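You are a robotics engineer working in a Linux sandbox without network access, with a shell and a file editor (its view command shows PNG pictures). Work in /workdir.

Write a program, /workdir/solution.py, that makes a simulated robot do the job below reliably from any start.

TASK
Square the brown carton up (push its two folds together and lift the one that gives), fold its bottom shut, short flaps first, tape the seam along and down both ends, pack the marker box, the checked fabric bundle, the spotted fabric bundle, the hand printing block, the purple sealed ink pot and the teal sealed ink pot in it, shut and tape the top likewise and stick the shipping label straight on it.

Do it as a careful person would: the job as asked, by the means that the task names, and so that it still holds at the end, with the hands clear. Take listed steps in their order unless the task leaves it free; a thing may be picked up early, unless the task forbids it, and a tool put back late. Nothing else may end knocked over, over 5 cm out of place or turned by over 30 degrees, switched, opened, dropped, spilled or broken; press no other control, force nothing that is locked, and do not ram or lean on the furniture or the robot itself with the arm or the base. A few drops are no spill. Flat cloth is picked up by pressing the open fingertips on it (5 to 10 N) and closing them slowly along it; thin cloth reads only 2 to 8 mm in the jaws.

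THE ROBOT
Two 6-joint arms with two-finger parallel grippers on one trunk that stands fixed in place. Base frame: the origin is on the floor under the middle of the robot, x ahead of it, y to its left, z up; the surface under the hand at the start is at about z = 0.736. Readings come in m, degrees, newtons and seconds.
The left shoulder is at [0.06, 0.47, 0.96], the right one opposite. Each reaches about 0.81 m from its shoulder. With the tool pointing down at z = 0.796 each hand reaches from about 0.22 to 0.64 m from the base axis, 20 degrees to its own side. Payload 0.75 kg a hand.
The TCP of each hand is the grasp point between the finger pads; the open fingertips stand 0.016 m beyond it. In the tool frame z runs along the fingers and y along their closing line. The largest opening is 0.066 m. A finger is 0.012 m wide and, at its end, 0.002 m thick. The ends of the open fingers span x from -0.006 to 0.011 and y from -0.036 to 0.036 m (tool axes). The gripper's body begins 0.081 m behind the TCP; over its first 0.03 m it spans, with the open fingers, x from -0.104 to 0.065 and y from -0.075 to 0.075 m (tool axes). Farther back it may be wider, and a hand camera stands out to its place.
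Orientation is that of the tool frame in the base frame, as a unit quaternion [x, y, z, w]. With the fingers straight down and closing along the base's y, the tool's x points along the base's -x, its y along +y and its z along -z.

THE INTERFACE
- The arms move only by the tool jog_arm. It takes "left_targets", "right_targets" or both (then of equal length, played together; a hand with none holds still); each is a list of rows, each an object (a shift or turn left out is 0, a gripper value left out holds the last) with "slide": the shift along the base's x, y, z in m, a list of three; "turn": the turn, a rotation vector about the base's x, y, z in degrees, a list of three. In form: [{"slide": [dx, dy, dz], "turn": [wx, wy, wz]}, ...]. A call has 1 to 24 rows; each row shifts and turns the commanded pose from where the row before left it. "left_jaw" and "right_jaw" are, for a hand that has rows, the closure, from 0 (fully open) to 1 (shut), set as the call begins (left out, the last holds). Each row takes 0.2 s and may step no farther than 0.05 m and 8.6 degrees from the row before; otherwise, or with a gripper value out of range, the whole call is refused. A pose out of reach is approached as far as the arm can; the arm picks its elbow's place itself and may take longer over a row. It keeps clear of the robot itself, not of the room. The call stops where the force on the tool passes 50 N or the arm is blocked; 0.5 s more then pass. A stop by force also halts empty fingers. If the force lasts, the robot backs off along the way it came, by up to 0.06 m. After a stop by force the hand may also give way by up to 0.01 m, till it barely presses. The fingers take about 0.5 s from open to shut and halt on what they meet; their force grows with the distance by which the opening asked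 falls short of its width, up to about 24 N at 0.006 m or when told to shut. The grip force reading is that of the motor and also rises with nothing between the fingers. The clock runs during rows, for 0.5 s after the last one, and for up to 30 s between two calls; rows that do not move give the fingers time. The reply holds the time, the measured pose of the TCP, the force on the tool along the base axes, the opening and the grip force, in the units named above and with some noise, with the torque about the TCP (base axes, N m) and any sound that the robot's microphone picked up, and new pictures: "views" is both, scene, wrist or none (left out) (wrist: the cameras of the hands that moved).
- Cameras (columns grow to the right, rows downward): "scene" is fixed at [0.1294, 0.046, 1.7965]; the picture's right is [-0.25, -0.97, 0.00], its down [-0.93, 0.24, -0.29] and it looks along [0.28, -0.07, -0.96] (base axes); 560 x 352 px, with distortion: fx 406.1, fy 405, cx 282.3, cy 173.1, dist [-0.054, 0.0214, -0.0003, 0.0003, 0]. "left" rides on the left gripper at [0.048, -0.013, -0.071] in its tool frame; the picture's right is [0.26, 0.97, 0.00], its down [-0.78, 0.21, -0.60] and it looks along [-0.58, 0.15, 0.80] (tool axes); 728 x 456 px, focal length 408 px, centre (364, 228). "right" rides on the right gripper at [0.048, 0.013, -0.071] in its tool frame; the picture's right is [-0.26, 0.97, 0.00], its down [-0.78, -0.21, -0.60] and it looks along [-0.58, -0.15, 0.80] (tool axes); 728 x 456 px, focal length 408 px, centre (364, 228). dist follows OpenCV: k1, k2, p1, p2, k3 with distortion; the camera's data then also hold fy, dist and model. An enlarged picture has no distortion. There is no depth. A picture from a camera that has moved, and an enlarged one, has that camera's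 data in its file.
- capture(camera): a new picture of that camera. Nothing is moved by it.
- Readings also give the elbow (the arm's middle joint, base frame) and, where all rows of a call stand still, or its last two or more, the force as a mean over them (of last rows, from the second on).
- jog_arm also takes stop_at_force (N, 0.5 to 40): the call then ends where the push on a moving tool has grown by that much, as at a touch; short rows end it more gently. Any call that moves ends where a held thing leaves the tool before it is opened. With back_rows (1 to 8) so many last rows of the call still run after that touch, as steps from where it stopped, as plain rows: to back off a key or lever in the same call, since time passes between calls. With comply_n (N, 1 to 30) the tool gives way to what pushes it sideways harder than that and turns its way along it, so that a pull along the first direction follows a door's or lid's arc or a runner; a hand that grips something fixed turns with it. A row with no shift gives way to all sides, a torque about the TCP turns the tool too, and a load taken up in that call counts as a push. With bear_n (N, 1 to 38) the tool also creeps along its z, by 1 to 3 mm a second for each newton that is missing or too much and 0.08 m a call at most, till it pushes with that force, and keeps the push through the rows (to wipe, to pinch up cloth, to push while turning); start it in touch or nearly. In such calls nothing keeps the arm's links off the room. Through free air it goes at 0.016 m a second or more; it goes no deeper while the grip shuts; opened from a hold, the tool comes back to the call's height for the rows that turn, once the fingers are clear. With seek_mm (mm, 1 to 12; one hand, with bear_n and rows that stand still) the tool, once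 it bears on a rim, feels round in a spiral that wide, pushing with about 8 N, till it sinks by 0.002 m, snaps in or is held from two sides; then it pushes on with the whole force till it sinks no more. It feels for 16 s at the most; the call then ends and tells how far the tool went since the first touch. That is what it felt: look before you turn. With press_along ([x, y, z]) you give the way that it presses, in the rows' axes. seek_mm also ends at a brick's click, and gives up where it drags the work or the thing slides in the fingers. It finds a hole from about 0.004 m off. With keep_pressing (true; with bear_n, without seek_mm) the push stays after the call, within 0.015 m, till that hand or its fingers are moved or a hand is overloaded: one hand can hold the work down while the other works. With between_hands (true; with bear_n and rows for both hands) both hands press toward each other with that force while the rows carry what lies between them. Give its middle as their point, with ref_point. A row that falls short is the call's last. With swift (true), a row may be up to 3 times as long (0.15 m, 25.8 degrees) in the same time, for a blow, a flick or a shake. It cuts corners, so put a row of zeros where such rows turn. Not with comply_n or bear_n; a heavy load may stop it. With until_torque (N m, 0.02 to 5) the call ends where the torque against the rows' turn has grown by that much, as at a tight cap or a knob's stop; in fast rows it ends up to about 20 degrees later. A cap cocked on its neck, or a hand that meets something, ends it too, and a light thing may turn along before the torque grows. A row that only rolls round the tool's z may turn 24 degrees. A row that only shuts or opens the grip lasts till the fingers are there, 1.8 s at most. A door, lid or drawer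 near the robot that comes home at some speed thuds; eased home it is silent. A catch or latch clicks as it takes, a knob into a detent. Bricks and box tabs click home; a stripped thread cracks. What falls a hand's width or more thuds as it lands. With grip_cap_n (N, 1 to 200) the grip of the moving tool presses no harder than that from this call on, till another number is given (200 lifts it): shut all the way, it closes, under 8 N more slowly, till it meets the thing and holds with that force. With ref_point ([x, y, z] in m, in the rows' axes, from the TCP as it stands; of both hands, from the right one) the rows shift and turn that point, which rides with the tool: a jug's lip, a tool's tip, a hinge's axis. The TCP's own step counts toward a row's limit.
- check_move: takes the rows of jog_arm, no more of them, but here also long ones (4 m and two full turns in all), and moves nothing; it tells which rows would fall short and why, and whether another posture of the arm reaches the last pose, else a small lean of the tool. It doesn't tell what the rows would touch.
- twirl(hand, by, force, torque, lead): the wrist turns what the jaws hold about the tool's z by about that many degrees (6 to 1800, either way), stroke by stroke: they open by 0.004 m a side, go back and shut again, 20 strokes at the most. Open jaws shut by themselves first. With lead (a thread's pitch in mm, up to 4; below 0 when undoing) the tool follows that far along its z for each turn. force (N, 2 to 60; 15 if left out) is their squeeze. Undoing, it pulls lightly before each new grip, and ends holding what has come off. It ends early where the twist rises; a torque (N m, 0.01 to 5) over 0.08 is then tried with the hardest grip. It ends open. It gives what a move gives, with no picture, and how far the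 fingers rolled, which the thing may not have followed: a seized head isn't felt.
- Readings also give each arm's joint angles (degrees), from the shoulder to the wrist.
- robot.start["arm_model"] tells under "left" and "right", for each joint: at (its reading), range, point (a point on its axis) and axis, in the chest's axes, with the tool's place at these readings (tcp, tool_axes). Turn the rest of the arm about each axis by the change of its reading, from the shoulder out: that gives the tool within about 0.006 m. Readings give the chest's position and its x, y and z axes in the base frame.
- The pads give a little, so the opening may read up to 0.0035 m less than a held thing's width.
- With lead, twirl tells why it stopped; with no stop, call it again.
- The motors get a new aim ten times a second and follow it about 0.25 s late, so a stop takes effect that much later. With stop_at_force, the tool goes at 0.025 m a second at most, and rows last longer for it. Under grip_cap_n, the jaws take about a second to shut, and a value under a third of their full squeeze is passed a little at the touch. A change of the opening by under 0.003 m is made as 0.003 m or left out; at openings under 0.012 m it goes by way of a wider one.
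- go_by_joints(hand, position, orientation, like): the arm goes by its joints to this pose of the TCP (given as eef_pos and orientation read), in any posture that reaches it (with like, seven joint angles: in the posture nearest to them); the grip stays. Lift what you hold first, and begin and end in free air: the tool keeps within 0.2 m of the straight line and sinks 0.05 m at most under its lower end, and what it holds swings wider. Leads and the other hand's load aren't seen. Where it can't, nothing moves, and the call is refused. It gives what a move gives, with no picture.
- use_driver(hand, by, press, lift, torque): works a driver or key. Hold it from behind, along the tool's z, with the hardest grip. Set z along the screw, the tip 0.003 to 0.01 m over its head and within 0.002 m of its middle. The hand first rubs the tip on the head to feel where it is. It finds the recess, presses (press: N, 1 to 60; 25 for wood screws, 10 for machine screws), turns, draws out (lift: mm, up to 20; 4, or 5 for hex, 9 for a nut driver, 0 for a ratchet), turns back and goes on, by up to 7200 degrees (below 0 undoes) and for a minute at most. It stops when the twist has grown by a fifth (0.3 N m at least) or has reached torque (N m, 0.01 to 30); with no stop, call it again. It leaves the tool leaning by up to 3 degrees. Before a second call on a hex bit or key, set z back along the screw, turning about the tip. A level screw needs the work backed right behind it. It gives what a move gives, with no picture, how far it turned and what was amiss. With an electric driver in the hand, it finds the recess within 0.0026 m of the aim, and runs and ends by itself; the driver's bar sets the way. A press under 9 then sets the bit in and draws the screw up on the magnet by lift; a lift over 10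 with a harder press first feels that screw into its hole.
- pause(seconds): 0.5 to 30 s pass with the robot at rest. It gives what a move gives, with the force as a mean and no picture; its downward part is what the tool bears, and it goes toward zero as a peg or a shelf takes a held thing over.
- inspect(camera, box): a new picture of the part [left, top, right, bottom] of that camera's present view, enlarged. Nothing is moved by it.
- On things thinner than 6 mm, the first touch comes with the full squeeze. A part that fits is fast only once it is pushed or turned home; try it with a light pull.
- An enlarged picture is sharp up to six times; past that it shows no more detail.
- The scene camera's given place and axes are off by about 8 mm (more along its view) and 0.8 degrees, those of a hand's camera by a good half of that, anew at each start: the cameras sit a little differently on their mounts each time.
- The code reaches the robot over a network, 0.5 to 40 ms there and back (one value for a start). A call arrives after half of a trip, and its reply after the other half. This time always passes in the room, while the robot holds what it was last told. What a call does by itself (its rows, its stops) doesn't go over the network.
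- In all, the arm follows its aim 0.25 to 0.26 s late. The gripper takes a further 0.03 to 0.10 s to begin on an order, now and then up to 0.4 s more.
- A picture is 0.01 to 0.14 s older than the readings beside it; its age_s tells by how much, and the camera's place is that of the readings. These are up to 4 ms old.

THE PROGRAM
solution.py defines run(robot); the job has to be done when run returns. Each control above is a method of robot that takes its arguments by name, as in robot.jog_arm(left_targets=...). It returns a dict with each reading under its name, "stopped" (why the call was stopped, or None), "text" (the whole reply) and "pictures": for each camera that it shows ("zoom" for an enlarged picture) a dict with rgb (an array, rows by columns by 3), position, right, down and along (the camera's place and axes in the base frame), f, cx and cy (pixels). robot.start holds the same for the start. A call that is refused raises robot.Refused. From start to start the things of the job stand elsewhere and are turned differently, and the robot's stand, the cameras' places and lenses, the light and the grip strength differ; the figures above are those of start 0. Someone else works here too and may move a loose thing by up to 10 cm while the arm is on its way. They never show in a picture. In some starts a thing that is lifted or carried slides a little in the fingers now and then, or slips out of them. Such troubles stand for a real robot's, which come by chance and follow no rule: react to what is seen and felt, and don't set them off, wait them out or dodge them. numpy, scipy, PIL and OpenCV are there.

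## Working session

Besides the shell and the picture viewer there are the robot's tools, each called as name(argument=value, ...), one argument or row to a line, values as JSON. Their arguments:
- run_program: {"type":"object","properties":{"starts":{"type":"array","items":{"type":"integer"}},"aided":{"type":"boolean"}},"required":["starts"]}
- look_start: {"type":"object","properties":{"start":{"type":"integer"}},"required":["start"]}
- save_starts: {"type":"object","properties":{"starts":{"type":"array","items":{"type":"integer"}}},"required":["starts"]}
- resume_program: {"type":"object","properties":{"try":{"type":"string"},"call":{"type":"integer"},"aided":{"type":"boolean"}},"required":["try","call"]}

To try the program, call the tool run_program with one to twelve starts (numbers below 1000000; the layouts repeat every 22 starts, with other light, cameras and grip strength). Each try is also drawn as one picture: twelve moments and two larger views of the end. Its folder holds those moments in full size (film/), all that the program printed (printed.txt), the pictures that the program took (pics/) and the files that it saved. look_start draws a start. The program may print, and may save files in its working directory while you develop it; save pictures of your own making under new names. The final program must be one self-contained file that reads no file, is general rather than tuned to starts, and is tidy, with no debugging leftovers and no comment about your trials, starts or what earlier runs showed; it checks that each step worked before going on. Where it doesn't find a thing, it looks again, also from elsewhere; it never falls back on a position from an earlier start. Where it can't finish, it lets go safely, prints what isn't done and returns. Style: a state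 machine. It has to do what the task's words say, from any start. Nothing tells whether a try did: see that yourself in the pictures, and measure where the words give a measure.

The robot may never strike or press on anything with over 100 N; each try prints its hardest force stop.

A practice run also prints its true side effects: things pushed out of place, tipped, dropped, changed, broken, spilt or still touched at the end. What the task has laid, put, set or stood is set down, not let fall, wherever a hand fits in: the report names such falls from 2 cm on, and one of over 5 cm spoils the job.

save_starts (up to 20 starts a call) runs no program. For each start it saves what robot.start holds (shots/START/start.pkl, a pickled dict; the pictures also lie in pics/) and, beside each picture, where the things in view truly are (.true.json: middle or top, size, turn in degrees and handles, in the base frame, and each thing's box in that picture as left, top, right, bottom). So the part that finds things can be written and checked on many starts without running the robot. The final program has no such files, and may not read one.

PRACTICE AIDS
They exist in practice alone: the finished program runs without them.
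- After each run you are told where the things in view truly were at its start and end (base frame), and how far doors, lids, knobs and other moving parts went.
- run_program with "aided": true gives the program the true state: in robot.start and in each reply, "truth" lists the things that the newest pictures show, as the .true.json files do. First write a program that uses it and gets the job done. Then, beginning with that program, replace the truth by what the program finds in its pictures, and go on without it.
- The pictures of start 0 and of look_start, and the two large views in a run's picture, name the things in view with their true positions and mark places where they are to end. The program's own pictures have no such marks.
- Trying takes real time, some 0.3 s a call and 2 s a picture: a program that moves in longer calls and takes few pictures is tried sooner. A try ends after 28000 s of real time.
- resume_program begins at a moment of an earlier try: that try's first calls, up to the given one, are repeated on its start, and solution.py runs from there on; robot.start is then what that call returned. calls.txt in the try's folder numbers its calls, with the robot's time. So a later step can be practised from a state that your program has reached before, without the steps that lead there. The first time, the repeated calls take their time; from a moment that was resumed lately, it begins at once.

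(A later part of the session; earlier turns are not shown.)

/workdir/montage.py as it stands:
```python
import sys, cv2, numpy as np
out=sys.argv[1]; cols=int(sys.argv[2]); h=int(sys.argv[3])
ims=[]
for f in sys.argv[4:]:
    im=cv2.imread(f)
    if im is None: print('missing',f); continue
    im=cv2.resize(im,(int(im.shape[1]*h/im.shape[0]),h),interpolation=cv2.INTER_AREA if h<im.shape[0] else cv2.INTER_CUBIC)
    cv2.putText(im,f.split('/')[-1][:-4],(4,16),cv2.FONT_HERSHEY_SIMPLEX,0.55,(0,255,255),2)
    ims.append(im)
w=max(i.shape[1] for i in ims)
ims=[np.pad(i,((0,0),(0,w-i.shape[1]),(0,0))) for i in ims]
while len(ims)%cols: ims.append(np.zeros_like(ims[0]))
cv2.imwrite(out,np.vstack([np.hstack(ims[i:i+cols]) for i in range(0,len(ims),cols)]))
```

run_program(
  starts=[104,105,106,107,108,109,110,111,112,113,114,115],
)

```text
start 104: the program ran to its end; ended at 1222 s after 809 calls; force stops 0; side effects: none; picture: runs/175_start104/film.png
truly, at the start (base frame, m): brown carton middle [0.451, 0.044, 0.735], turned -92.0 degrees; marker box middle [0.633, 0.264, 0.743], turned -96.0 degrees; brown carton inside top [0.407, 0.046, 0.821], turned -92.0 degrees; checked fabric bundle middle [0.381, 0.337, 0.749], turned -87.0 degrees; spotted fabric bundle middle [0.526, 0.332, 0.749], turned -87.0 degrees; hand printing block middle [0.532, 0.232, 0.754], turned -84.0 degrees; sealed ink pot middle [0.352, 0.238, 0.753], turned -72.0 degrees; sealed ink pot middle [0.442, 0.235, 0.753], turned -72.0 degrees; shipping label middle [0.429, -0.495, 0.808], turned -92.0 degrees; brown carton back bottom flap middle [0.352, -0.122, 0.744], turned to 0.0 degrees (shut 90.0, open 0.0); brown carton front bottom flap middle [0.358,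 0.047, 0.735], turned to 0.0 degrees (shut 90.0, open 0.0); brown carton left bottom flap middle [0.363, 0.082, 0.741], turned to 0.0 degrees (shut 90.0, open 0.0); brown carton left wall middle [0.452, 0.08, 0.741], turned to 2.0 degrees (shut 90.0, open 0.0); brown carton back wall middle [0.446, -0.125, 0.744], turned to 178.0 degrees (shut 90.0, open 0.0); brown carton left top flap middle [0.542, 0.077, 0.741], turned to 0.0 degrees (shut 90.0, open 0.0); brown carton front top flap middle [0.545, 0.041, 0.735], turned to 0.0 degrees (shut 90.0, open 0.0)
truly, at the end (base frame, m): brown carton middle [0.463, 0.034, 0.785], turned -36.0 degrees; shipping label middle [0.392, -0.077, 0.838], turned -126.0 degrees; label feeder middle [0.455, -0.496, 0.77], turned -92.0 degrees
truly, parts that move: brown carton back bottom flap turns from 90 (shut) to 0 (open) degrees: 0 at the start, -8.6 to 90.3 on the way, 90 at the end; brown carton front bottom flap turns from 90 (shut) to 0 (open) degrees: 0 at the start, -1.1 to 90.3 on the way, 90 at the end; brown carton left bottom flap turns from 90 (shut) to 0 (open) degrees: 0 at the start, -0.2 to 94.4 on the way, 89.7 at the end; brown carton left wall turns from 90 (shut) to 0 (open) degrees: 2 at the start, 2 to 135 on the way, 89.7 at the end; brown carton back wall turns from 90 (shut) to 0 (open) degrees: 178 at the start, 45 to 178 on the way, 90.3 at the end; brown carton left top flap turns from 90 (shut) to 0 (open) degrees: 0 at the start, -1.2 to 91.5 on the way, 89.9 at the end; brown carton front top flap turns from 90 (shut) to 0 (open) degrees: 0 at the start, -8.3 to 90.3 on the way, 90.2 at the end; brown carton back top flap turns from 90 (shut) to 0 (open) degrees: 0 at the start, -0.7 to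 90.3 on the way, 90.2 at the end
All done.

start 105: the program ran to its end; ended at 267 s after 190 calls; force stops 0; side effects: kit carton back is still touched; kit carton left bottom is still touched; kit carton left top is still touched; kit carton back bottom is still touched; kit carton back top is still touched; kit carton front top is still touched; picture: runs/175_start105/film.png
truly, at the start (base frame, m): brown carton middle [0.421, -0.04, 0.736], turned -84.0 degrees; marker box middle [0.666, 0.229, 0.744], turned -85.0 degrees; brown carton inside top [0.377, -0.045, 0.823], turned -84.0 degrees; checked fabric bundle middle [0.398, 0.3, 0.75], turned -62.0 degrees; spotted fabric bundle middle [0.549, 0.275, 0.75], turned -67.0 degrees; hand printing block middle [0.58, 0.154, 0.756], turned -113.0 degrees; sealed ink pot middle [0.391, 0.181, 0.755], turned -66.0 degrees; sealed ink pot middle [0.472, 0.196, 0.755], turned -102.0 degrees; shipping label middle [0.41, -0.586, 0.809], turned -67.0 degrees; brown carton left wall middle [0.418, -0.005, 0.743], turned to 2.0 degrees (shut 90.0, open 0.0); brown carton left top flap middle [0.507, 0.004, 0.743], turned to 0.0 degrees (shut 90.0, open 0.0); brown carton left bottom flap middle [0.328, -0.015, 0.743], turned to 0.0 degrees (shut 90.0, open 0.0); brown carton front bottom flap middle [0.328, -0.051, 0.736], turned to 0.0 degrees (shut 90.0, open 0.0); brown carton front top flap middle [0.515, -0.03, 0.736], turned to 0.0 degrees (shut 90.0, open 0.0); brown carton back bottom flap middle [0.347, -0.22, 0.746], turned to 0.0 degrees (shut 90.0, open 0.0); brown carton back wall middle [0.44, -0.209, 0.746], turned to 178.0 degrees (shut 90.0, open 0.0)
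truly, at the end (base frame, m): brown carton middle [0.247, 0.346, 0.979], turned 20.0 degrees; marker box middle [0.666, 0.229, 0.744], turned -85.0 degrees; brown carton inside top [0.278, 0.432, 1.015], turned 20.0 degrees; checked fabric bundle middle [0.398, 0.3, 0.75], turned -62.0 degrees; spotted fabric bundle middle [0.549, 0.275, 0.75], turned -67.0 degrees; hand printing block middle [0.58, 0.154, 0.756], turned -113.0 degrees; sealed ink pot middle [0.392, 0.197, 0.755], turned -71.0 degrees; sealed ink pot middle [0.472, 0.196, 0.755], turned -102.0 degrees; shipping label middle [0.41, -0.586, 0.809], turned -67.0 degrees; brown carton back bottom flap middle [0.316, 0.516, 1.048], turned to 2.7 degrees (shut 90.0, open 0.0); brown carton back wall middle [0.235, 0.518, 1.002], turned to 91.9 degrees (shut 90.0, open 0.0); brown carton left bottom flap middle [0.234, 0.417, 1.076], turned to 103.9 degrees (shut 90.0, open 0.0); brown carton left wall middle [0.181, 0.41, 1.094], turned to 88.1 degrees (shut 90.0, open 0.0); brown carton back top flap middle [0.153, 0.524, 0.956], turned to -7.3 degrees (shut 90.0, open 0.0); brown carton left top flap middle [0.103, 0.41, 1.051], turned to -1.4 degrees (shut 90.0, open 0.0); brown carton right bottom flap middle [0.328, 0.448, 0.95], turned to 78.9 degrees (shut 90.0, open 0.0)
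truly, parts that move: brown carton left wall turns from 90 (shut) to 0 (open) degrees: 2 at the start, 2 to 135 on the way, 88.1 at the end; brown carton left top flap turns from 90 (shut) to 0 (open) degrees: 0 at the start, -1.4 to 0.2 on the way, -1.4 at the end; brown carton left bottom flap turns from 90 (shut) to 0 (open) degrees: 0 at the start, 0 to 103.9 on the way, 103.9 at the end; brown carton front bottom flap turns from 90 (shut) to 0 (open) degrees: 0 at the start, -1.6 to 1.1 on the way, -1.3 at the end; brown carton front top flap turns from 90 (shut) to 0 (open) degrees: 0 at the start, 0 to 0 on the way, 0 at the end; brown carton back bottom flap turns from 90 (shut) to 0 (open) degrees: 0 at the start, -9.4 to 43.4 on the way, 2.7 at the end; brown carton back wall turns from 90 (shut) to 0 (open) degrees: 178 at the start, 45 to 178 on the way, 91.9 at the end; brown carton back top flap turns from 90 (shut) to 0 (open) degrees: 0 at the start, -7.3 to 1.5 on the way, -7.3 at the end
fold_right: the left hand does not hold the flap
review_flaps: the carton is not as it should be
review_flaps: the carton is not as it should be
review_flaps: the carton is not as it should be
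review_flaps: the carton is not as it should be
Not done: fold and tape its bottom; turn it over; pack the marker box; pack the checked fabric bundle; pack the spotted fabric bundle; pack the hand printing block; pack the purple ink pot; pack the teal ink pot; fold and tape its top; stick the label on

start 106: the program ran to its end; ended at 1294 s after 874 calls; force stops 0; side effects: none; picture: runs/175_start106/film.png
truly, at the start (base frame, m): brown carton middle [0.445, 0.008, 0.736], turned -95.0 degrees; marker box middle [0.64, 0.216, 0.744], turned -99.0 degrees; brown carton inside top [0.401, 0.012, 0.822], turned -95.0 degrees; checked fabric bundle middle [0.392, 0.304, 0.75], turned -90.0 degrees; spotted fabric bundle middle [0.536, 0.291, 0.75], turned -90.0 degrees; hand printing block middle [0.537, 0.191, 0.755], turned -87.0 degrees; sealed ink pot middle [0.358, 0.207, 0.754], turned -75.0 degrees; sealed ink pot middle [0.448, 0.199, 0.754], turned -75.0 degrees; shipping label middle [0.391, -0.529, 0.809], turned -95.0 degrees; brown carton front bottom flap middle [0.352, 0.017, 0.736], turned to 0.0 degrees (shut 90.0, open 0.0); brown carton back bottom flap middle [0.336, -0.152, 0.745], turned to 0.0 degrees (shut 90.0, open 0.0); brown carton left bottom flap middle [0.359, 0.052, 0.742], turned to 0.0 degrees (shut 90.0, open 0.0); brown carton left wall middle [0.448, 0.043, 0.742], turned to 2.0 degrees (shut 90.0, open 0.0); brown carton back wall middle [0.429, -0.161, 0.745], turned to 178.0 degrees (shut 90.0, open 0.0); brown carton front top flap middle [0.539, 0.0, 0.736], turned to 0.0 degrees (shut 90.0, open 0.0); brown carton left top flap middle [0.538, 0.035, 0.742], turned to 0.0 degrees (shut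 90.0, open 0.0)
truly, at the end (base frame, m): brown carton middle [0.463, 0.032, 0.786], turned -37.0 degrees; shipping label middle [0.391, -0.082, 0.839], turned -127.0 degrees; label feeder middle [0.416, -0.531, 0.771], turned -95.0 degrees; red tape gun middle [0.44, -0.377, 0.763], turned -1.0 degrees
truly, parts that move: brown carton front bottom flap turns from 90 (shut) to 0 (open) degrees: 0 at the start, -0.7 to 90.3 on the way, 90 at the end; brown carton back bottom flap turns from 90 (shut) to 0 (open) degrees: 0 at the start, -10.8 to 90.3 on the way, 90 at the end; brown carton left bottom flap turns from 90 (shut) to 0 (open) degrees: 0 at the start, 0 to 93.1 on the way, 89.7 at the end; brown carton left wall turns from 90 (shut) to 0 (open) degrees: 2 at the start, 2 to 135 on the way, 89.2 at the end; brown carton back wall turns from 90 (shut) to 0 (open) degrees: 178 at the start, 45 to 178 on the way, 90.8 at the end; brown carton front top flap turns from 90 (shut) to 0 (open) degrees: 0 at the start, -16.8 to 90.3 on the way, 90.2 at the end; brown carton left top flap turns from 90 (shut) to 0 (open) degrees: 0 at the start, -1.3 to 92.3 on the way, 89.9 at the end; brown carton back top flap turns from 90 (shut) to 0 (open) degrees: 0 at the start, -1 to 90.3 on the way, 90.2 at the end
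square_up: the folds do not give
draw_good_near: the marker box has been moved
All done.

start 107: the program ran to its end; ended at 1210 s after 792 calls; force stops 0; side effects: none; picture: runs/175_start107/film.png
truly, at the start (base frame, m): brown carton middle [0.453, 0.072, 0.745], turned -89.0 degrees; marker box middle [0.623, 0.3, 0.753], turned -93.0 degrees; brown carton inside top [0.408, 0.071, 0.832], turned -89.0 degrees; checked fabric bundle middle [0.367, 0.36, 0.759], turned -84.0 degrees; spotted fabric bundle middle [0.512, 0.363, 0.759], turned -84.0 degrees; hand printing block middle [0.524, 0.263, 0.765], turned -81.0 degrees; sealed ink pot middle [0.344, 0.26, 0.764], turned -69.0 degrees; sealed ink pot middle [0.434, 0.262, 0.764], turned -69.0 degrees; shipping label middle [0.459, -0.468, 0.818], turned -89.0 degrees; brown carton back bottom flap middle [0.362, -0.1, 0.755], turned to 0.0 degrees (shut 90.0, open 0.0); brown carton front bottom flap middle [0.359, 0.07, 0.745], turned to 0.0 degrees (shut 90.0, open 0.0); brown carton left bottom flap middle [0.362, 0.105, 0.752], turned to 0.0 degrees (shut 90.0, open 0.0); brown carton back wall middle [0.456, -0.098, 0.755], turned to 178.0 degrees (shut 90.0, open 0.0); brown carton left wall middle [0.452, 0.107, 0.752], turned to 2.0 degrees (shut 90.0, open 0.0); brown carton back top flap middle [0.55, -0.096, 0.755], turned to 0.0 degrees (shut 90.0, open 0.0); brown carton front top flap middle [0.547, 0.074, 0.745], turned to 0.0 degrees (shut 90.0, open 0.0)
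truly, at the end (base frame, m): brown carton middle [0.465, 0.04, 0.795], turned -36.0 degrees; shipping label middle [0.394, -0.068, 0.848], turned -124.0 degrees; label feeder middle [0.485, -0.467, 0.781], turned -89.0 degrees
truly, parts that move: brown carton back bottom flap turns from 90 (shut) to 0 (open) degrees: 0 at the start, -11 to 90.3 on the way, 90 at the end; brown carton front bottom flap turns from 90 (shut) to 0 (open) degrees: 0 at the start, -1.4 to 90.3 on the way, 90 at the end; brown carton left bottom flap turns from 90 (shut) to 0 (open) degrees: 0 at the start, -0.1 to 91.8 on the way, 89.7 at the end; brown carton back wall turns from 90 (shut) to 0 (open) degrees: 178 at the start, 45 to 178 on the way, 91.2 at the end; brown carton left wall turns from 90 (shut) to 0 (open) degrees: 2 at the start, 2 to 135 on the way, 88.8 at the end; brown carton back top flap turns from 90 (shut) to 0 (open) degrees: 0 at the start, -0.8 to 90.3 on the way, 90.2 at the end; brown carton front top flap turns from 90 (shut) to 0 (open) degrees: 0 at the start, -15.1 to 90.3 on the way, 90.2 at the end; brown carton right bottom flap turns from 90 (shut) to 0 (open) degrees: -0 at the start, -1.2 to 90 on the way, 89.7 at the end
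All done.

start 108: the program ran to its end; ended at 1266 s after 858 calls; force stops 0; side effects: none; picture: runs/175_start108/film.png
truly, at the start (base frame, m): brown carton middle [0.464, 0.014, 0.743], turned -95.0 degrees; marker box middle [0.657, 0.224, 0.751], turned -99.0 degrees; brown carton inside top [0.42, 0.017, 0.83], turned -95.0 degrees; checked fabric bundle middle [0.408, 0.309, 0.757], turned -90.0 degrees; spotted fabric bundle middle [0.552, 0.298, 0.757], turned -90.0 degrees; hand printing block middle [0.554, 0.197, 0.763], turned -87.0 degrees; sealed ink pot middle [0.375, 0.212, 0.762], turned -75.0 degrees; sealed ink pot middle [0.465, 0.204, 0.762], turned -75.0 degrees; shipping label middle [0.416, -0.524, 0.817], turned -95.0 degrees; brown carton left bottom flap middle [0.378, 0.056, 0.75], turned to 0.0 degrees (shut 90.0, open 0.0); brown carton back bottom flap middle [0.357, -0.148, 0.753], turned to 0.0 degrees (shut 90.0, open 0.0); tissue paper pack middle [0.623, 0.488, 0.756], turned -93.0 degrees; brown carton left wall middle [0.467, 0.049, 0.75], turned to 2.0 degrees (shut 90.0, open 0.0); brown carton front bottom flap middle [0.371, 0.021, 0.743], turned to 0.0 degrees (shut 90.0, open 0.0); brown carton left top flap middle [0.557, 0.042, 0.75], turned to 0.0 degrees (shut 90.0, open 0.0); brown carton back wall middle [0.451, -0.156, 0.753], turned to 178.0 degrees (shut 90.0, open 0.0)
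truly, at the end (base frame, m): brown carton middle [0.463, 0.036, 0.794], turned -37.0 degrees; shipping label middle [0.399, -0.083, 0.846], turned -127.0 degrees; label feeder middle [0.442, -0.526, 0.779], turned -95.0 degrees; red tape gun middle [0.462, -0.37, 0.77], turned 3.0 degrees
truly, parts that move: brown carton left bottom flap turns from 90 (shut) to 0 (open) degrees: 0 at the start, 0 to 97.1 on the way, 89.7 at the end; brown carton back bottom flap turns from 90 (shut) to 0 (open) degrees: 0 at the start, -10.1 to 90.3 on the way, 90 at the end; brown carton left wall turns from 90 (shut) to 0 (open) degrees: 2 at the start, 2 to 135 on the way, 89.4 at the end; brown carton front bottom flap turns from 90 (shut) to 0 (open) degrees: 0 at the start, -1.4 to 90.3 on the way, 90 at the end; brown carton left top flap turns from 90 (shut) to 0 (open) degrees: 0 at the start, -1.2 to 93.1 on the way, 89.9 at the end; brown carton back wall turns from 90 (shut) to 0 (open) degrees: 178 at the start, 45 to 178 on the way, 90.6 at the end; brown carton back top flap turns from 90 (shut) to 0 (open) degrees: 0 at the start, -1.1 to 90.3 on the way, 90.2 at the end; brown carton front top flap turns from 90 (shut) to 0 (open) degrees: 0 at the start, -12.3 to 90.3 on the way, 90.2 at the end
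take_good: the purple ink pot has been moved
All done.

start 109: the program ran to its end; ended at 1202 s after 789 calls; force stops 0; side effects: none; picture: runs/175_start109/film.png
truly, at the start (base frame, m): brown carton middle [0.445, 0.079, 0.737], turned -88.0 degrees; marker box middle [0.613, 0.309, 0.745], turned -92.0 degrees; brown carton inside top [0.4, 0.078, 0.824], turned -88.0 degrees; checked fabric bundle middle [0.356, 0.367, 0.751], turned -83.0 degrees; spotted fabric bundle middle [0.501, 0.371, 0.751], turned -83.0 degrees; hand printing block middle [0.514, 0.271, 0.757], turned -80.0 degrees; sealed ink pot middle [0.334, 0.266, 0.756], turned -68.0 degrees; sealed ink pot middle [0.424, 0.269, 0.756], turned -68.0 degrees; shipping label middle [0.455, -0.461, 0.81], turned -88.0 degrees; brown carton back bottom flap middle [0.356, -0.093, 0.747], turned to 0.0 degrees (shut 90.0, open 0.0); brown carton back wall middle [0.449, -0.091, 0.747], turned to 178.0 degrees (shut 90.0, open 0.0); brown carton front bottom flap middle [0.351, 0.077, 0.737], turned to 0.0 degrees (shut 90.0, open 0.0); brown carton left bottom flap middle [0.354, 0.112, 0.744], turned to 0.0 degrees (shut 90.0, open 0.0); brown carton left wall middle [0.444, 0.114, 0.744], turned to 2.0 degrees (shut 90.0, open 0.0); brown carton back top flap middle [0.543, -0.088, 0.747], turned to 0.0 degrees (shut 90.0, open 0.0); brown carton left top flap middle [0.533, 0.117, 0.744], turned to 0.0 degrees (shut 90.0, open 0.0)
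truly, at the end (base frame, m): brown carton middle [0.459, 0.035, 0.788], turned -36.0 degrees; shipping label middle [0.393, -0.079, 0.84], turned -125.0 degrees; label feeder middle [0.481, -0.46, 0.773], turned -88.0 degrees
truly, parts that move: brown carton back bottom flap turns from 90 (shut) to 0 (open) degrees: 0 at the start, -10.6 to 90.3 on the way, 90 at the end; brown carton back wall turns from 90 (shut) to 0 (open) degrees: 178 at the start, 45 to 178 on the way, 91.3 at the end; brown carton front bottom flap turns from 90 (shut) to 0 (open) degrees: 0 at the start, -2.5 to 90.3 on the way, 90 at the end; brown carton left bottom flap turns from 90 (shut) to 0 (open) degrees: 0 at the start, 0 to 95.9 on the way, 89.7 at the end; brown carton left wall turns from 90 (shut) to 0 (open) degrees: 2 at the start, 2 to 135 on the way, 88.7 at the end; brown carton back top flap turns from 90 (shut) to 0 (open) degrees: 0 at the start, -0.7 to 90.3 on the way, 90.2 at the end; brown carton left top flap turns from 90 (shut) to 0 (open) degrees: 0 at the start, -1.3 to 95.4 on the way, 89.9 at the end; brown carton front top flap turns from 90 (shut) to 0 (open) degrees: 0 at the start, -13.4 to 90.3 on the way, 90.1 at the end
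All done.

start 110: the program ran to its end; ended at 1207 s after 809 calls; force stops 0; side effects: none; picture: runs/175_start110/film.png
truly, at the start (base frame, m): brown carton middle [0.433, 0.046, 0.738], turned -90.0 degrees; marker box middle [0.609, 0.271, 0.746], turned -94.0 degrees; brown carton inside top [0.388, 0.047, 0.824], turned -90.0 degrees; checked fabric bundle middle [0.354, 0.337, 0.752], turned -85.0 degrees; spotted fabric bundle middle [0.499, 0.336, 0.752], turned -85.0 degrees; hand printing block middle [0.509, 0.236, 0.757], turned -82.0 degrees; sealed ink pot middle [0.329, 0.237, 0.756], turned -70.0 degrees; sealed ink pot middle [0.419, 0.237, 0.756], turned -70.0 degrees; shipping label middle [0.425, -0.494, 0.811], turned -90.0 degrees; brown carton back bottom flap middle [0.338, -0.123, 0.747], turned to 0.0 degrees (shut 90.0, open 0.0); brown carton back wall middle [0.432, -0.123, 0.747], turned to 178.0 degrees (shut 90.0, open 0.0); brown carton front bottom flap middle [0.339, 0.047, 0.738], turned to 0.0 degrees (shut 90.0, open 0.0); brown carton left bottom flap middle [0.343, 0.082, 0.744], turned to 0.0 degrees (shut 90.0, open 0.0); brown carton back top flap middle [0.526, -0.124, 0.747], turned to 0.0 degrees (shut 90.0, open 0.0); brown carton left wall middle [0.433, 0.082, 0.744], turned to 2.0 degrees (shut 90.0, open 0.0); brown carton front top flap middle [0.527, 0.046, 0.738], turned to 0.0 degrees (shut 90.0, open 0.0)
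truly, at the end (base frame, m): brown carton middle [0.465, 0.034, 0.788], turned -39.0 degrees; shipping label middle [0.396, -0.08, 0.841], turned -129.0 degrees; label feeder middle [0.451, -0.494, 0.773], turned -90.0 degrees
truly, parts that move: brown carton back bottom flap turns from 90 (shut) to 0 (open) degrees: 0 at the start, -8.7 to 90.3 on the way, 90 at the end; brown carton back wall turns from 90 (shut) to 0 (open) degrees: 178 at the start, 45 to 178 on the way, 90.5 at the end; brown carton front bottom flap turns from 90 (shut) to 0 (open) degrees: 0 at the start, -1.2 to 90.3 on the way, 90 at the end; brown carton left bottom flap turns from 90 (shut) to 0 (open) degrees: 0 at the start, 0 to 93.6 on the way, 89.7 at the end; brown carton back top flap turns from 90 (shut) to 0 (open) degrees: 0 at the start, -1.2 to 90.3 on the way, 90.2 at the end; brown carton left wall turns from 90 (shut) to 0 (open) degrees: 2 at the start, 2 to 135 on the way, 89.5 at the end; brown carton front top flap turns from 90 (shut) to 0 (open) degrees: 0 at the start, -8.2 to 90.2 on the way, 90.1 at the end; brown carton right wall turns from 90 (shut) to 0 (open) degrees: 2 at the start, 2 to 135 on the way, 89.5 at the end
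All done.

start 111: the program ran to its end; ended at 1198 s after 801 calls; force stops 0; side effects: none; picture: runs/175_start111/film.png
truly, at the start (base frame, m): brown carton middle [0.454, 0.067, 0.736], turned -85.0 degrees; marker box middle [0.611, 0.305, 0.744], turned -89.0 degrees; brown carton inside top [0.41, 0.064, 0.822], turned -85.0 degrees; checked fabric bundle middle [0.352, 0.35, 0.75], turned -80.0 degrees; spotted fabric bundle middle [0.496, 0.361, 0.75], turned -80.0 degrees; hand printing block middle [0.514, 0.263, 0.755], turned -77.0 degrees; sealed ink pot middle [0.335, 0.248, 0.754], turned -65.0 degrees; sealed ink pot middle [0.424, 0.255, 0.754], turned -65.0 degrees; shipping label middle [0.492, -0.471, 0.809], turned -85.0 degrees; brown carton front bottom flap middle [0.361, 0.06, 0.736], turned to 0.0 degrees (shut 90.0, open 0.0); brown carton left bottom flap middle [0.362, 0.095, 0.743], turned to 0.0 degrees (shut 90.0, open 0.0); brown carton back bottom flap middle [0.374, -0.11, 0.745], turned to 0.0 degrees (shut 90.0, open 0.0); brown carton left wall middle [0.452, 0.102, 0.743], turned to 2.0 degrees (shut 90.0, open 0.0); brown carton back wall middle [0.468, -0.102, 0.745], turned to 178.0 degrees (shut 90.0, open 0.0); brown carton front top flap middle [0.548, 0.075, 0.736], turned to 0.0 degrees (shut 90.0, open 0.0); brown carton left top flap middle [0.541, 0.109, 0.743], turned to 0.0 degrees (shut 90.0, open 0.0)
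truly, at the end (base frame, m): brown carton middle [0.461, 0.03, 0.786], turned -38.0 degrees; shipping label middle [0.396, -0.087, 0.839], turned -128.0 degrees; label feeder middle [0.518, -0.469, 0.771], turned -85.0 degrees
truly, parts that move: brown carton front bottom flap turns from 90 (shut) to 0 (open) degrees: 0 at the start, -2.7 to 90.3 on the way, 90 at the end; brown carton left bottom flap turns from 90 (shut) to 0 (open) degrees: 0 at the start, 0 to 95.2 on the way, 89.7 at the end; brown carton back bottom flap turns from 90 (shut) to 0 (open) degrees: 0 at the start, -9.7 to 90.3 on the way, 90 at the end; brown carton left wall turns from 90 (shut) to 0 (open) degrees: 2 at the start, 2 to 135 on the way, 88.9 at the end; brown carton back wall turns from 90 (shut) to 0 (open) degrees: 178 at the start, 45 to 178 on the way, 91.1 at the end; brown carton front top flap turns from 90 (shut) to 0 (open) degrees: 0 at the start, -10.1 to 90.3 on the way, 90.2 at the end; brown carton left top flap turns from 90 (shut) to 0 (open) degrees: 0 at the start, -1.3 to 95.2 on the way, 89.9 at the end; brown carton right wall turns from 90 (shut) to 0 (open) degrees: 2 at the start, 2 to 135 on the way, 88.9 at the end
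All done.

start 112: the program ran to its end; ended at 1267 s after 826 calls; force stops 0; side effects: none; picture: runs/175_start112/film.png
truly, at the start (base frame, m): brown carton middle [0.464, 0.062, 0.736], turned -87.0 degrees; marker box middle [0.626, 0.296, 0.744], turned -91.0 degrees; brown carton inside top [0.419, 0.059, 0.823], turned -87.0 degrees; checked fabric bundle middle [0.368, 0.347, 0.75], turned -82.0 degrees; spotted fabric bundle middle [0.513, 0.355, 0.75], turned -82.0 degrees; hand printing block middle [0.528, 0.256, 0.756], turned -79.0 degrees; sealed ink pot middle [0.349, 0.246, 0.755], turned -67.0 degrees; sealed ink pot middle [0.438, 0.251, 0.755], turned -67.0 degrees; shipping label middle [0.488, -0.478, 0.809], turned -87.0 degrees; brown carton left wall middle [0.462, 0.097, 0.743], turned to 2.0 degrees (shut 90.0, open 0.0); brown carton left bottom flap middle [0.372, 0.092, 0.743], turned to 0.0 degrees (shut 90.0, open 0.0); brown carton back bottom flap middle [0.379, -0.113, 0.746], turned to 0.0 degrees (shut 90.0, open 0.0); brown carton left top flap middle [0.552, 0.102, 0.743], turned to 0.0 degrees (shut 90.0, open 0.0); brown carton front bottom flap middle [0.37, 0.057, 0.736], turned to 0.0 degrees (shut 90.0, open 0.0); brown carton front top flap middle [0.557, 0.067, 0.736], turned to 0.0 degrees (shut 90.0, open 0.0); brown carton back wall middle [0.473, -0.108, 0.746], turned to 178.0 degrees (shut 90.0, open 0.0)
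truly, at the end (base frame, m): brown carton middle [0.458, 0.028, 0.787], turned -38.0 degrees; shipping label middle [0.391, -0.082, 0.839], turned -127.0 degrees; label feeder middle [0.514, -0.476, 0.772], turned -87.0 degrees
truly, parts that move: brown carton left wall turns from 90 (shut) to 0 (open) degrees: 2 at the start, 2 to 135 on the way, 89.2 at the end; brown carton left bottom flap turns from 90 (shut) to 0 (open) degrees: 0 at the start, 0 to 92.6 on the way, 89.7 at the end; brown carton back bottom flap turns from 90 (shut) to 0 (open) degrees: 0 at the start, -11.9 to 90.3 on the way, 90 at the end; brown carton left top flap turns from 90 (shut) to 0 (open) degrees: 0 at the start, -1.2 to 91.5 on the way, 89.9 at the end; brown carton front bottom flap turns from 90 (shut) to 0 (open) degrees: 0 at the start, -1.1 to 90.3 on the way, 90 at the end; brown carton front top flap turns from 90 (shut) to 0 (open) degrees: 0 at the start, -16.4 to 90.3 on the way, 90.2 at the end; brown carton back wall turns from 90 (shut) to 0 (open) degrees: 178 at the start, 45 to 178 on the way, 90.8 at the end; brown carton back top flap turns from 90 (shut) to 0 (open) degrees: 0 at the start, -0.9 to 90.3 on the way, 90.2 at the end
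take_good: stopped in row 5 (left hand): the held thing left the tool; the commanded pose is now the measured one
All done.

start 113: the program ran to its end; ended at 1266 s after 828 calls; force stops 0; side effects: none; picture: runs/175_start113/film.png
truly, at the start (base frame, m): brown carton middle [0.456, 0.062, 0.742], turned -102.0 degrees; marker box middle [0.657, 0.293, 0.751], turned -104.0 degrees; brown carton inside top [0.412, 0.071, 0.829], turned -102.0 degrees; checked fabric bundle middle [0.325, 0.412, 0.757], turned -70.0 degrees; spotted fabric bundle middle [0.51, 0.44, 0.757], turned -100.0 degrees; hand printing block middle [0.497, 0.31, 0.762], turned -96.0 degrees; sealed ink pot middle [0.335, 0.31, 0.761], turned -51.0 degrees; sealed ink pot middle [0.427, 0.311, 0.761], turned -79.0 degrees; shipping label middle [0.462, -0.485, 0.816], turned -81.0 degrees; brown carton back bottom flap middle [0.33, -0.085, 0.752], turned to 0.0 degrees (shut 90.0, open 0.0); brown carton front bottom flap middle [0.364, 0.081, 0.742], turned to 0.0 degrees (shut 90.0, open 0.0); brown carton left bottom flap middle [0.375, 0.115, 0.749], turned to 0.0 degrees (shut 90.0, open 0.0); brown carton back wall middle [0.421, -0.104, 0.752], turned to 178.0 degrees (shut 90.0, open 0.0); brown carton left wall middle [0.463, 0.097, 0.749], turned to 2.0 degrees (shut 90.0, open 0.0); brown carton back top flap middle [0.513, -0.123, 0.752], turned to 0.0 degrees (shut 90.0, open 0.0); brown carton front top flap middle [0.548, 0.043, 0.742], turned to 0.0 degrees (shut 90.0, open 0.0)
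truly, at the end (base frame, m): brown carton middle [0.464, 0.028, 0.793], turned -40.0 degrees; shipping label middle [0.396, -0.086, 0.845], turned -131.0 degrees; label feeder middle [0.488, -0.481, 0.778], turned -81.0 degrees
truly, parts that move: brown carton back bottom flap turns from 90 (shut) to 0 (open) degrees: 0 at the start, -8.9 to 90.3 on the way, 90 at the end; brown carton front bottom flap turns from 90 (shut) to 0 (open) degrees: 0 at the start, -1.6 to 90.3 on the way, 90 at the end; brown carton left bottom flap turns from 90 (shut) to 0 (open) degrees: 0 at the start, 0 to 91.5 on the way, 89.7 at the end; brown carton back wall turns from 90 (shut) to 0 (open) degrees: 178 at the start, 45 to 178 on the way, 90.3 at the end; brown carton left wall turns from 90 (shut) to 0 (open) degrees: 2 at the start, 2 to 135 on the way, 89.7 at the end; brown carton back top flap turns from 90 (shut) to 0 (open) degrees: 0 at the start, -1.7 to 90.3 on the way, 90.2 at the end; brown carton front top flap turns from 90 (shut) to 0 (open) degrees: 0 at the start, -7.8 to 90.3 on the way, 90.2 at the end; brown carton right top flap turns from 90 (shut) to 0 (open) degrees: -0 at the start, -0 to 90 on the way, 90 at the end
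All done.

start 114: the program ran to its end; ended at 1250 s after 825 calls; force stops 0; side effects: none; picture: runs/175_start114/film.png
truly, at the start (base frame, m): brown carton middle [0.362, 0.085, 0.733], turned -79.0 degrees; marker box middle [0.574, 0.275, 0.741], turned -74.0 degrees; brown carton inside top [0.318, 0.076, 0.82], turned -79.0 degrees; checked fabric bundle middle [0.327, 0.349, 0.747], turned -76.0 degrees; spotted fabric bundle middle [0.5, 0.399, 0.747], turned -63.0 degrees; hand printing block middle [0.457, 0.276, 0.753], turned -64.0 degrees; sealed ink pot middle [0.289, 0.257, 0.752], turned -59.0 degrees; sealed ink pot middle [0.383, 0.287, 0.752], turned -81.0 degrees; shipping label middle [0.523, -0.508, 0.807], turned -67.0 degrees; brown carton back wall middle [0.396, -0.082, 0.743], turned to 178.0 degrees (shut 90.0, open 0.0); brown carton back bottom flap middle [0.304, -0.1, 0.743], turned to 0.0 degrees (shut 90.0, open 0.0); brown carton front bottom flap middle [0.27, 0.066, 0.733], turned to 0.0 degrees (shut 90.0, open 0.0); brown carton left wall middle [0.355, 0.119, 0.74], turned to 2.0 degrees (shut 90.0, open 0.0); brown carton left bottom flap middle [0.267, 0.101, 0.74], turned to 0.0 degrees (shut 90.0, open 0.0); brown carton back top flap middle [0.488, -0.063, 0.743], turned to 0.0 degrees (shut 90.0, open 0.0); brown carton front top flap middle [0.454, 0.103, 0.733], turned to 0.0 degrees (shut 90.0, open 0.0)
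truly, at the end (base frame, m): brown carton middle [0.464, 0.03, 0.784], turned -38.0 degrees; shipping label middle [0.418, -0.105, 0.836], turned -128.0 degrees; tissue paper pack middle [0.501, 0.566, 0.746], turned -82.0 degrees
truly, parts that move: brown carton back wall turns from 90 (shut) to 0 (open) degrees: 178 at the start, 45 to 178 on the way, 90.1 at the end; brown carton back bottom flap turns from 90 (shut) to 0 (open) degrees: 0 at the start, -11.3 to 90.3 on the way, 90 at the end; brown carton front bottom flap turns from 90 (shut) to 0 (open) degrees: 0 at the start, -1.9 to 90.3 on the way, 90 at the end; brown carton left wall turns from 90 (shut) to 0 (open) degrees: 2 at the start, 2 to 135 on the way, 89.9 at the end; brown carton left bottom flap turns from 90 (shut) to 0 (open) degrees: 0 at the start, 0 to 95.7 on the way, 89.7 at the end; brown carton back top flap turns from 90 (shut) to 0 (open) degrees: 0 at the start, -2.2 to 90.3 on the way, 90.2 at the end; brown carton front top flap turns from 90 (shut) to 0 (open) degrees: 0 at the start, -12.1 to 90.3 on the way, 90.2 at the end; brown carton left top flap turns from 90 (shut) to 0 (open) degrees: 0 at the start, -1.2 to 93.5 on the way, 89.9 at the end
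take_good: the teal ink pot has been moved
All done.

start 115: the program ran to its end; ended at 1263 s after 835 calls; force stops 0; side effects: none; picture: runs/175_start115/film.png
truly, at the start (base frame, m): brown carton middle [0.456, 0.044, 0.735], turned -91.0 degrees; marker box middle [0.636, 0.265, 0.743], turned -95.0 degrees; brown carton inside top [0.412, 0.045, 0.821], turned -91.0 degrees; checked fabric bundle middle [0.382, 0.335, 0.749], turned -86.0 degrees; spotted fabric bundle middle [0.527, 0.332, 0.749], turned -86.0 degrees; hand printing block middle [0.535, 0.232, 0.754], turned -83.0 degrees; sealed ink pot middle [0.355, 0.236, 0.753], turned -71.0 degrees; sealed ink pot middle [0.445, 0.234, 0.753], turned -71.0 degrees; shipping label middle [0.44, -0.496, 0.808], turned -91.0 degrees; brown carton back bottom flap middle [0.359, -0.124, 0.744], turned to 0.0 degrees (shut 90.0, open 0.0); brown carton back wall middle [0.453, -0.126, 0.744], turned to 178.0 degrees (shut 90.0, open 0.0); brown carton front bottom flap middle [0.363, 0.046, 0.735], turned to 0.0 degrees (shut 90.0, open 0.0); brown carton left bottom flap middle [0.367, 0.081, 0.742], turned to 0.0 degrees (shut 90.0, open 0.0); brown carton left wall middle [0.457, 0.079, 0.742], turned to 2.0 degrees (shut 90.0, open 0.0); brown carton back top flap middle [0.547, -0.128, 0.744], turned to 0.0 degrees (shut 90.0, open 0.0); brown carton front top flap middle [0.55, 0.042, 0.735], turned to 0.0 degrees (shut 90.0, open 0.0)
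truly, at the end (base frame, m): brown carton middle [0.463, 0.033, 0.785], turned -38.0 degrees; shipping label middle [0.397, -0.084, 0.838], turned -128.0 degrees; label feeder middle [0.466, -0.496, 0.77], turned -91.0 degrees
truly, parts that move: brown carton back bottom flap turns from 90 (shut) to 0 (open) degrees: 0 at the start, -10.5 to 90.3 on the way, 90 at the end; brown carton back wall turns from 90 (shut) to 0 (open) degrees: 178 at the start, 45 to 178 on the way, 90.4 at the end; brown carton front bottom flap turns from 90 (shut) to 0 (open) degrees: 0 at the start, -2.3 to 90.3 on the way, 90 at the end; brown carton left bottom flap turns from 90 (shut) to 0 (open) degrees: 0 at the start, 0 to 92.5 on the way, 89.7 at the end; brown carton left wall turns from 90 (shut) to 0 (open) degrees: 2 at the start, 2 to 135 on the way, 89.6 at the end; brown carton back top flap turns from 90 (shut) to 0 (open) degrees: 0 at the start, -1.3 to 90.3 on the way, 90.2 at the end; brown carton front top flap turns from 90 (shut) to 0 (open) degrees: 0 at the start, -16.2 to 90.3 on the way, 90.1 at the end; brown carton right wall turns from 90 (shut) to 0 (open) degrees: 2 at the start, 2 to 135 on the way, 89.6 at the end
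square_up: the folds do not give
All done.
```

View /workdir/runs/175_start105/film.png

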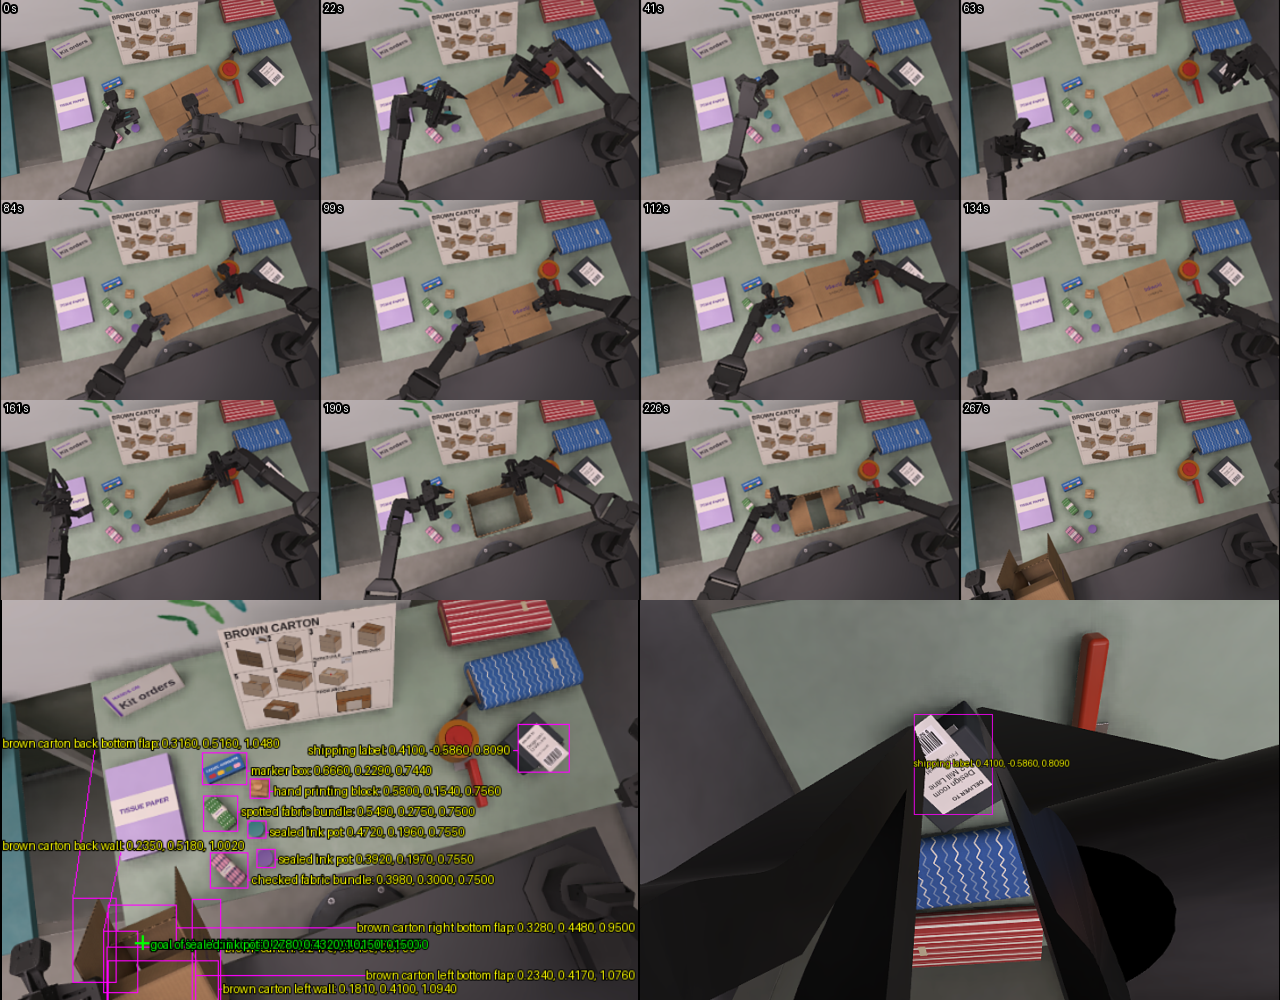

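```bash
cd /workdir && ls runs/175_start105 runs/175_start105/pics runs/175_start105/film && cat runs/175_start105/printed.txt && cut -c1-200 runs/175_start105/calls.txt | sed -n 95,190p
```

```text
runs/175_start105:
calls.txt
film
film.png
pics
printed.txt
solution.py

runs/175_start105/film:
00_0s.png
01_22s.png
02_41s.png
03_63s.png
04_84s.png
05_99s.png
06_112s.png
07_134s.png
08_161s.png
09_190s.png
10_226s.png
11_267s.png

runs/175_start105/pics:
000_left.json
000_left.png
000_right.json
000_right.png
000_scene.json
000_scene.png
005_left.json
005_left.png
005_right.json
005_right.png
007_left.json
007_left.png
007_right.json
007_right.png
010_left.json
010_left.png
010_right.json
010_right.png
012_left.json
012_left.png
012_right.json
012_right.png
015_left.json
015_left.png
015_right.json
015_right.png
017_left.json
017_left.png
017_right.json
017_right.png
020_left.json
020_left.png
020_right.json
020_right.png
024_left.json
024_left.png
024_right.json
024_right.png
026_left.json
026_left.png
026_right.json
026_right.png
029_left.json
029_left.png
029_right.json
029_right.png
032_left.json
032_left.png
032_right.json
032_right.png
034_left.json
034_left.png
034_right.json
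034_right.png
038_left.json
038_left.png
038_right.json
038_right.png
041_left.json
041_left.png
041_right.json
041_right.png
043_zoom.json
043_zoom.png
044_zoom.json
044_zoom.png
045_zoom.json
045_zoom.png
046_zoom.json
046_zoom.png
047_zoom.json
047_zoom.png
048_zoom.json
048_zoom.png
049_zoom.json
049_zoom.png
050_zoom.json
050_zoom.png
051_zoom.json
051_zoom.png
053_zoom.json
053_zoom.png
054_zoom.json
054_zoom.png
055_zoom.json
055_zoom.png
056_zoom.json
056_zoom.png
057_zoom.json
057_zoom.png
058_zoom.json
058_zoom.png
059_zoom.json
059_zoom.png
060_zoom.json
060_zoom.png
061_zoom.json
061_zoom.png
062_zoom.json
062_zoom.png
063_zoom.json
063_zoom.png
064_zoom.json
064_zoom.png
065_zoom.json
065_zoom.png
066_zoom.json
066_zoom.png
067_zoom.json
067_zoom.png
068_zoom.json
068_zoom.png
069_zoom.json
069_zoom.png
074_zoom.json
074_zoom.png
122_zoom.json
122_zoom.png
128_zoom.json
128_zoom.png
140_zoom.json
140_zoom.png
157_zoom.json
157_zoom.png
177_zoom.json
177_zoom.png
210_zoom.json
210_zoom.png
213_zoom.json
213_zoom.png
216_zoom.json
216_zoom.png
219_zoom.json
219_zoom.png
fold_right: the left hand does not hold the flap
review_flaps: the carton is not as it should be
review_flaps: the carton is not as it should be
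review_flaps: the carton is not as it should be
review_flaps: the carton is not as it should be
Not done: fold and tape its bottom; turn it over; pack the marker box; pack the checked fabric bundle; pack the spotted fabric bundle; pack the hand printing block; pack the purple ink pot; pack the teal ink pot; fold and tape its top; stick the label on
95 118.6 s jog_arm
96 119.5 s jog_arm
97 121.0 s jog_arm
98 123.3 s jog_arm
99 124.5 s jog_arm
100 126.6 s jog_arm
101 128.1 s jog_arm
102 131.2 s jog_arm
103 131.2 s inspect
104 134.2 s jog_arm
105 135.4 s go_by_joints
106 136.7 s jog_arm
107 138.8 s jog_arm
108 138.8 s inspect
109 140.3 s jog_arm
110 141.8 s jog_arm
111 143.4 s jog_arm
112 147.2 s jog_arm
113 148.4 s go_by_joints
114 151.9 s jog_arm
115 152.7 s jog_arm
116 154.4 s jog_arm
117 155.3 s jog_arm
118 155.3 s inspect
119 160.7 s jog_arm
120 161.8 s go_by_joints
121 165.2 s jog_arm
122 165.9 s jog_arm
123 166.6 s jog_arm
124 167.3 s jog_arm
125 169.0 s jog_arm
126 170.3 s jog_arm
127 172.9 s jog_arm
128 176.2 s jog_arm
129 179.3 s jog_arm
130 180.6 s jog_arm
131 183.6 s jog_arm
132 183.6 s inspect
133 186.9 s jog_arm
134 190.0 s jog_arm
135 191.8 s jog_arm
136 193.3 s jog_arm
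137 194.0 s jog_arm
138 194.9 s jog_arm
139 195.8 s jog_arm
140 196.7 s jog_arm
141 197.6 s jog_arm
142 198.6 s jog_arm
143 199.5 s jog_arm
144 200.2 s jog_arm
145 200.9 s jog_arm
146 202.2 s jog_arm
147 203.3 s jog_arm
148 205.9 s jog_arm
149 209.9 s jog_arm
150 209.9 s inspect
151 214.6 s jog_arm
152 216.6 s jog_arm
153 217.7 s jog_arm
154 218.8 s jog_arm
155 219.7 s jog_arm
156 220.6 s jog_arm
157 221.5 s jog_arm
158 222.5 s jog_arm
159 223.6 s jog_arm
160 226.3 s jog_arm
161 229.6 s jog_arm
162 230.5 s jog_arm
163 231.8 s jog_arm
164 233.8 s jog_arm
165 235.9 s jog_arm
166 240.4 s jog_arm
167 241.1 s go_by_joints
168 243.6 s jog_arm
169 244.9 s jog_arm
170 247.0 s jog_arm
171 247.8 s jog_arm
172 249.1 s jog_arm
173 251.0 s jog_arm
174 252.1 s jog_arm
175 254.6 s jog_arm
176 255.8 s go_by_joints
177 259.5 s jog_arm
178 260.2 s go_by_joints
179 260.2 s inspect
180 261.1 s go_by_joints
181 261.9 s go_by_joints
182 261.9 s inspect
183 262.8 s go_by_joints
184 263.5 s go_by_joints
185 263.5 s inspect
186 264.4 s go_by_joints
187 265.1 s go_by_joints
188 265.1 s inspect
189 265.9 s go_by_joints
190 266.7 s go_by_joints
```

```bash
cd /workdir && grep -n "    def \|^class \|^def " src/60_job.py
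```

```text
8:def lifted(side, pose, height, reach=0.575):
15:def raised(side, q, height, reach=0.575):
20:class Job:
26:    def __init__(self, robot):
43:    def run(self):
49:    def step(self, state):
59:    def end_stage(self):
63:    def give_up(self):
70:    def rise(self, arm, height=0.23):
79:    def withdraw(self, *arms):
100:    def views_of_table(self, arm, thing):
102:        def from_hand(q):
117:    def past_carton(self, view):
124:    def find(self, thing, arm, height=0.0):
142:    def hidden_share(self, view, thing, pose):
150:    def confirm(thing, view, within=0.012):
161:    def confirm_carton(self, folds=OPEN_FLAPS):
166:        def pieces(x, y, yaw):
173:    def check_carton(self, view, pieces):
179:    def spot_carton(self, height):
187:    def see_flat_carton(self):
194:    def see_lying_carton(self, middle, *corner):
195:        def carton(x, y, yaw, corner=90):
203:    def fit_carton(self, folds, sheared):
205:        def carton(x, y, yaw, corner=90):
217:    def see_carton(self, folds=OPEN_FLAPS, sheared=False):
222:    def see_short_flaps(self):
229:    def stands_at(self, site, shift, turn):
232:    def stands_for_taping(self):
239:    def get_ready(self):
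251:    def take_stock(self):
266:        def room(y):
279:    def review_table(self):
283:    def room(self, points, but=None):
287:    def room_at_folds(self, crease, yaw):
292:    def feel_table(self, poses):
308:    def at_folds(self, crease, yaw, corner=2, gap=0.0):
311:    def squeeze(self, stations, force, seat=0, speed=0.06):
322:    def line_up(self):
329:        def stations(along):
333:        def room(along):
359:    def square_up(self):
363:        def squeeze(corners, force, seat=0):
392:    def stand_up(self):
418:    def pinch_front_flap(self):
426:    def crease_walls(self):
432:        def shift(corner):
449:    def review_tube(self):
455:        def standing(x, y, yaw, corner):
458:        def lying_down(x, y, yaw, corner):
461:        def merit(carton):
464:        def fitted(shape):
477:    def check_pinch(arm):
483:    def bend(self, stroke, folds, brace=None):
501:    def sprung(self):
506:    def press_lid(self, arm):
513:    def draw_tube(self, site, folds):
521:    def brace(self):
548:    def left_stroke(self):
552:    def fold_left(self):
580:    def fold_right(self):
601:    def carry_over(self):
624:    def fold_front(self):
639:    def release_back_flap(self):
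649:    def back_stroke(self):
652:    def fold_back(self):
672:    def review_flaps(self):
694:    def retake_back_flap(self):
711:    def steady_lid(self):
723:    def take_gun(self):
727:    def tidy_gun(self):
733:    def room_at_gun(self, hand):
738:    def gun_grip(self):
742:        def option(turn, bend):
750:    def find_gun(self):
763:    def tip_gun(self):
768:        def way(sense, lean, turn):
786:    def swing_gun_round(self):
791:        def taking(lean, turn):
795:        def laying(slope, lean):
815:    def pick_up_gun(self):
838:    def see_gun_in_hand(self):
844:        def tape(*slip):
850:    def check_gun(self):
854:    def gun_hand(self, *station):
857:    def move_gun(self, *stations, push=(0, 0, 0), speed=0.05):
864:    def lay_tape(self, stretch, start, end, toward, force):
871:        def roll(y, z, lean, **options):
890:    def tape_near_end(self):
899:    def tape_seam(self):
915:    def flip_wrist(self, goal):
929:    def tape_far_end(self):
934:        def station(z):
935:            def fits(lean):
950:    def put_gun_back(self):
958:    def put_down_gun(self):
982:    def check_tape(self):
997:    def carry_between(self, hold, way, push, bend, folds=SHUT_FLAPS):
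1001:        def hands(pose, gap=0.0):
1019:    def slide_carton(self, site, folds=SHUT_FLAPS, slack=(0.01, 2.8)):
1028:    def turn_straight(self):
1035:    def lay_over(self):
1045:    def see_which_way_up(self):
1047:        def box(x, y, yaw):
1063:    def review_box(self):
1069:    def let_go(self):
1078:    def look_inside(self):
1086:    def best_grip(self, good, pose, grips):
1090:        def merit(grip):
1100:    def square_grip(self, good):
1106:    def above_pick(self):
1110:    def grip_good(self, grip):
1125:    def grip_gently(self, arm, width, force):
1132:    def take_good(self):
1150:    def draw_good_near(self):
1157:        def hand(pose):
1160:        def merit(pose):
1176:    def put_down_good(self):
1188:    def review_good(self):
1197:    def check_good(self):
1201:    def stow_good(self):
1228:    def next_good(self):
1236:    def take_label(self):
1243:        def before(slant, bend):
1261:    def see_label_in_hand(self):
1267:        def pieces(x, y, yaw):
1276:    def label_place(self):
1282:    def lay_label(self):
1298:    def press_label(self):
1302:        def fingertips(along, height=0.0):
1305:        def press(along):
1324:    def check_label(self):
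1332:    def review_label(self):
1345:def run(robot):
```

```bash
cd /workdir && python3 montage.py tmp/m.png 3 420 runs/175_start105/pics/140_zoom.png runs/175_start105/pics/157_zoom.png runs/175_start105/pics/177_zoom.png runs/175_start105/film/09_190s.png runs/175_start105/film/10_226s.png runs/175_start105/pics/210_zoom.png
```

```text
(no output)
```

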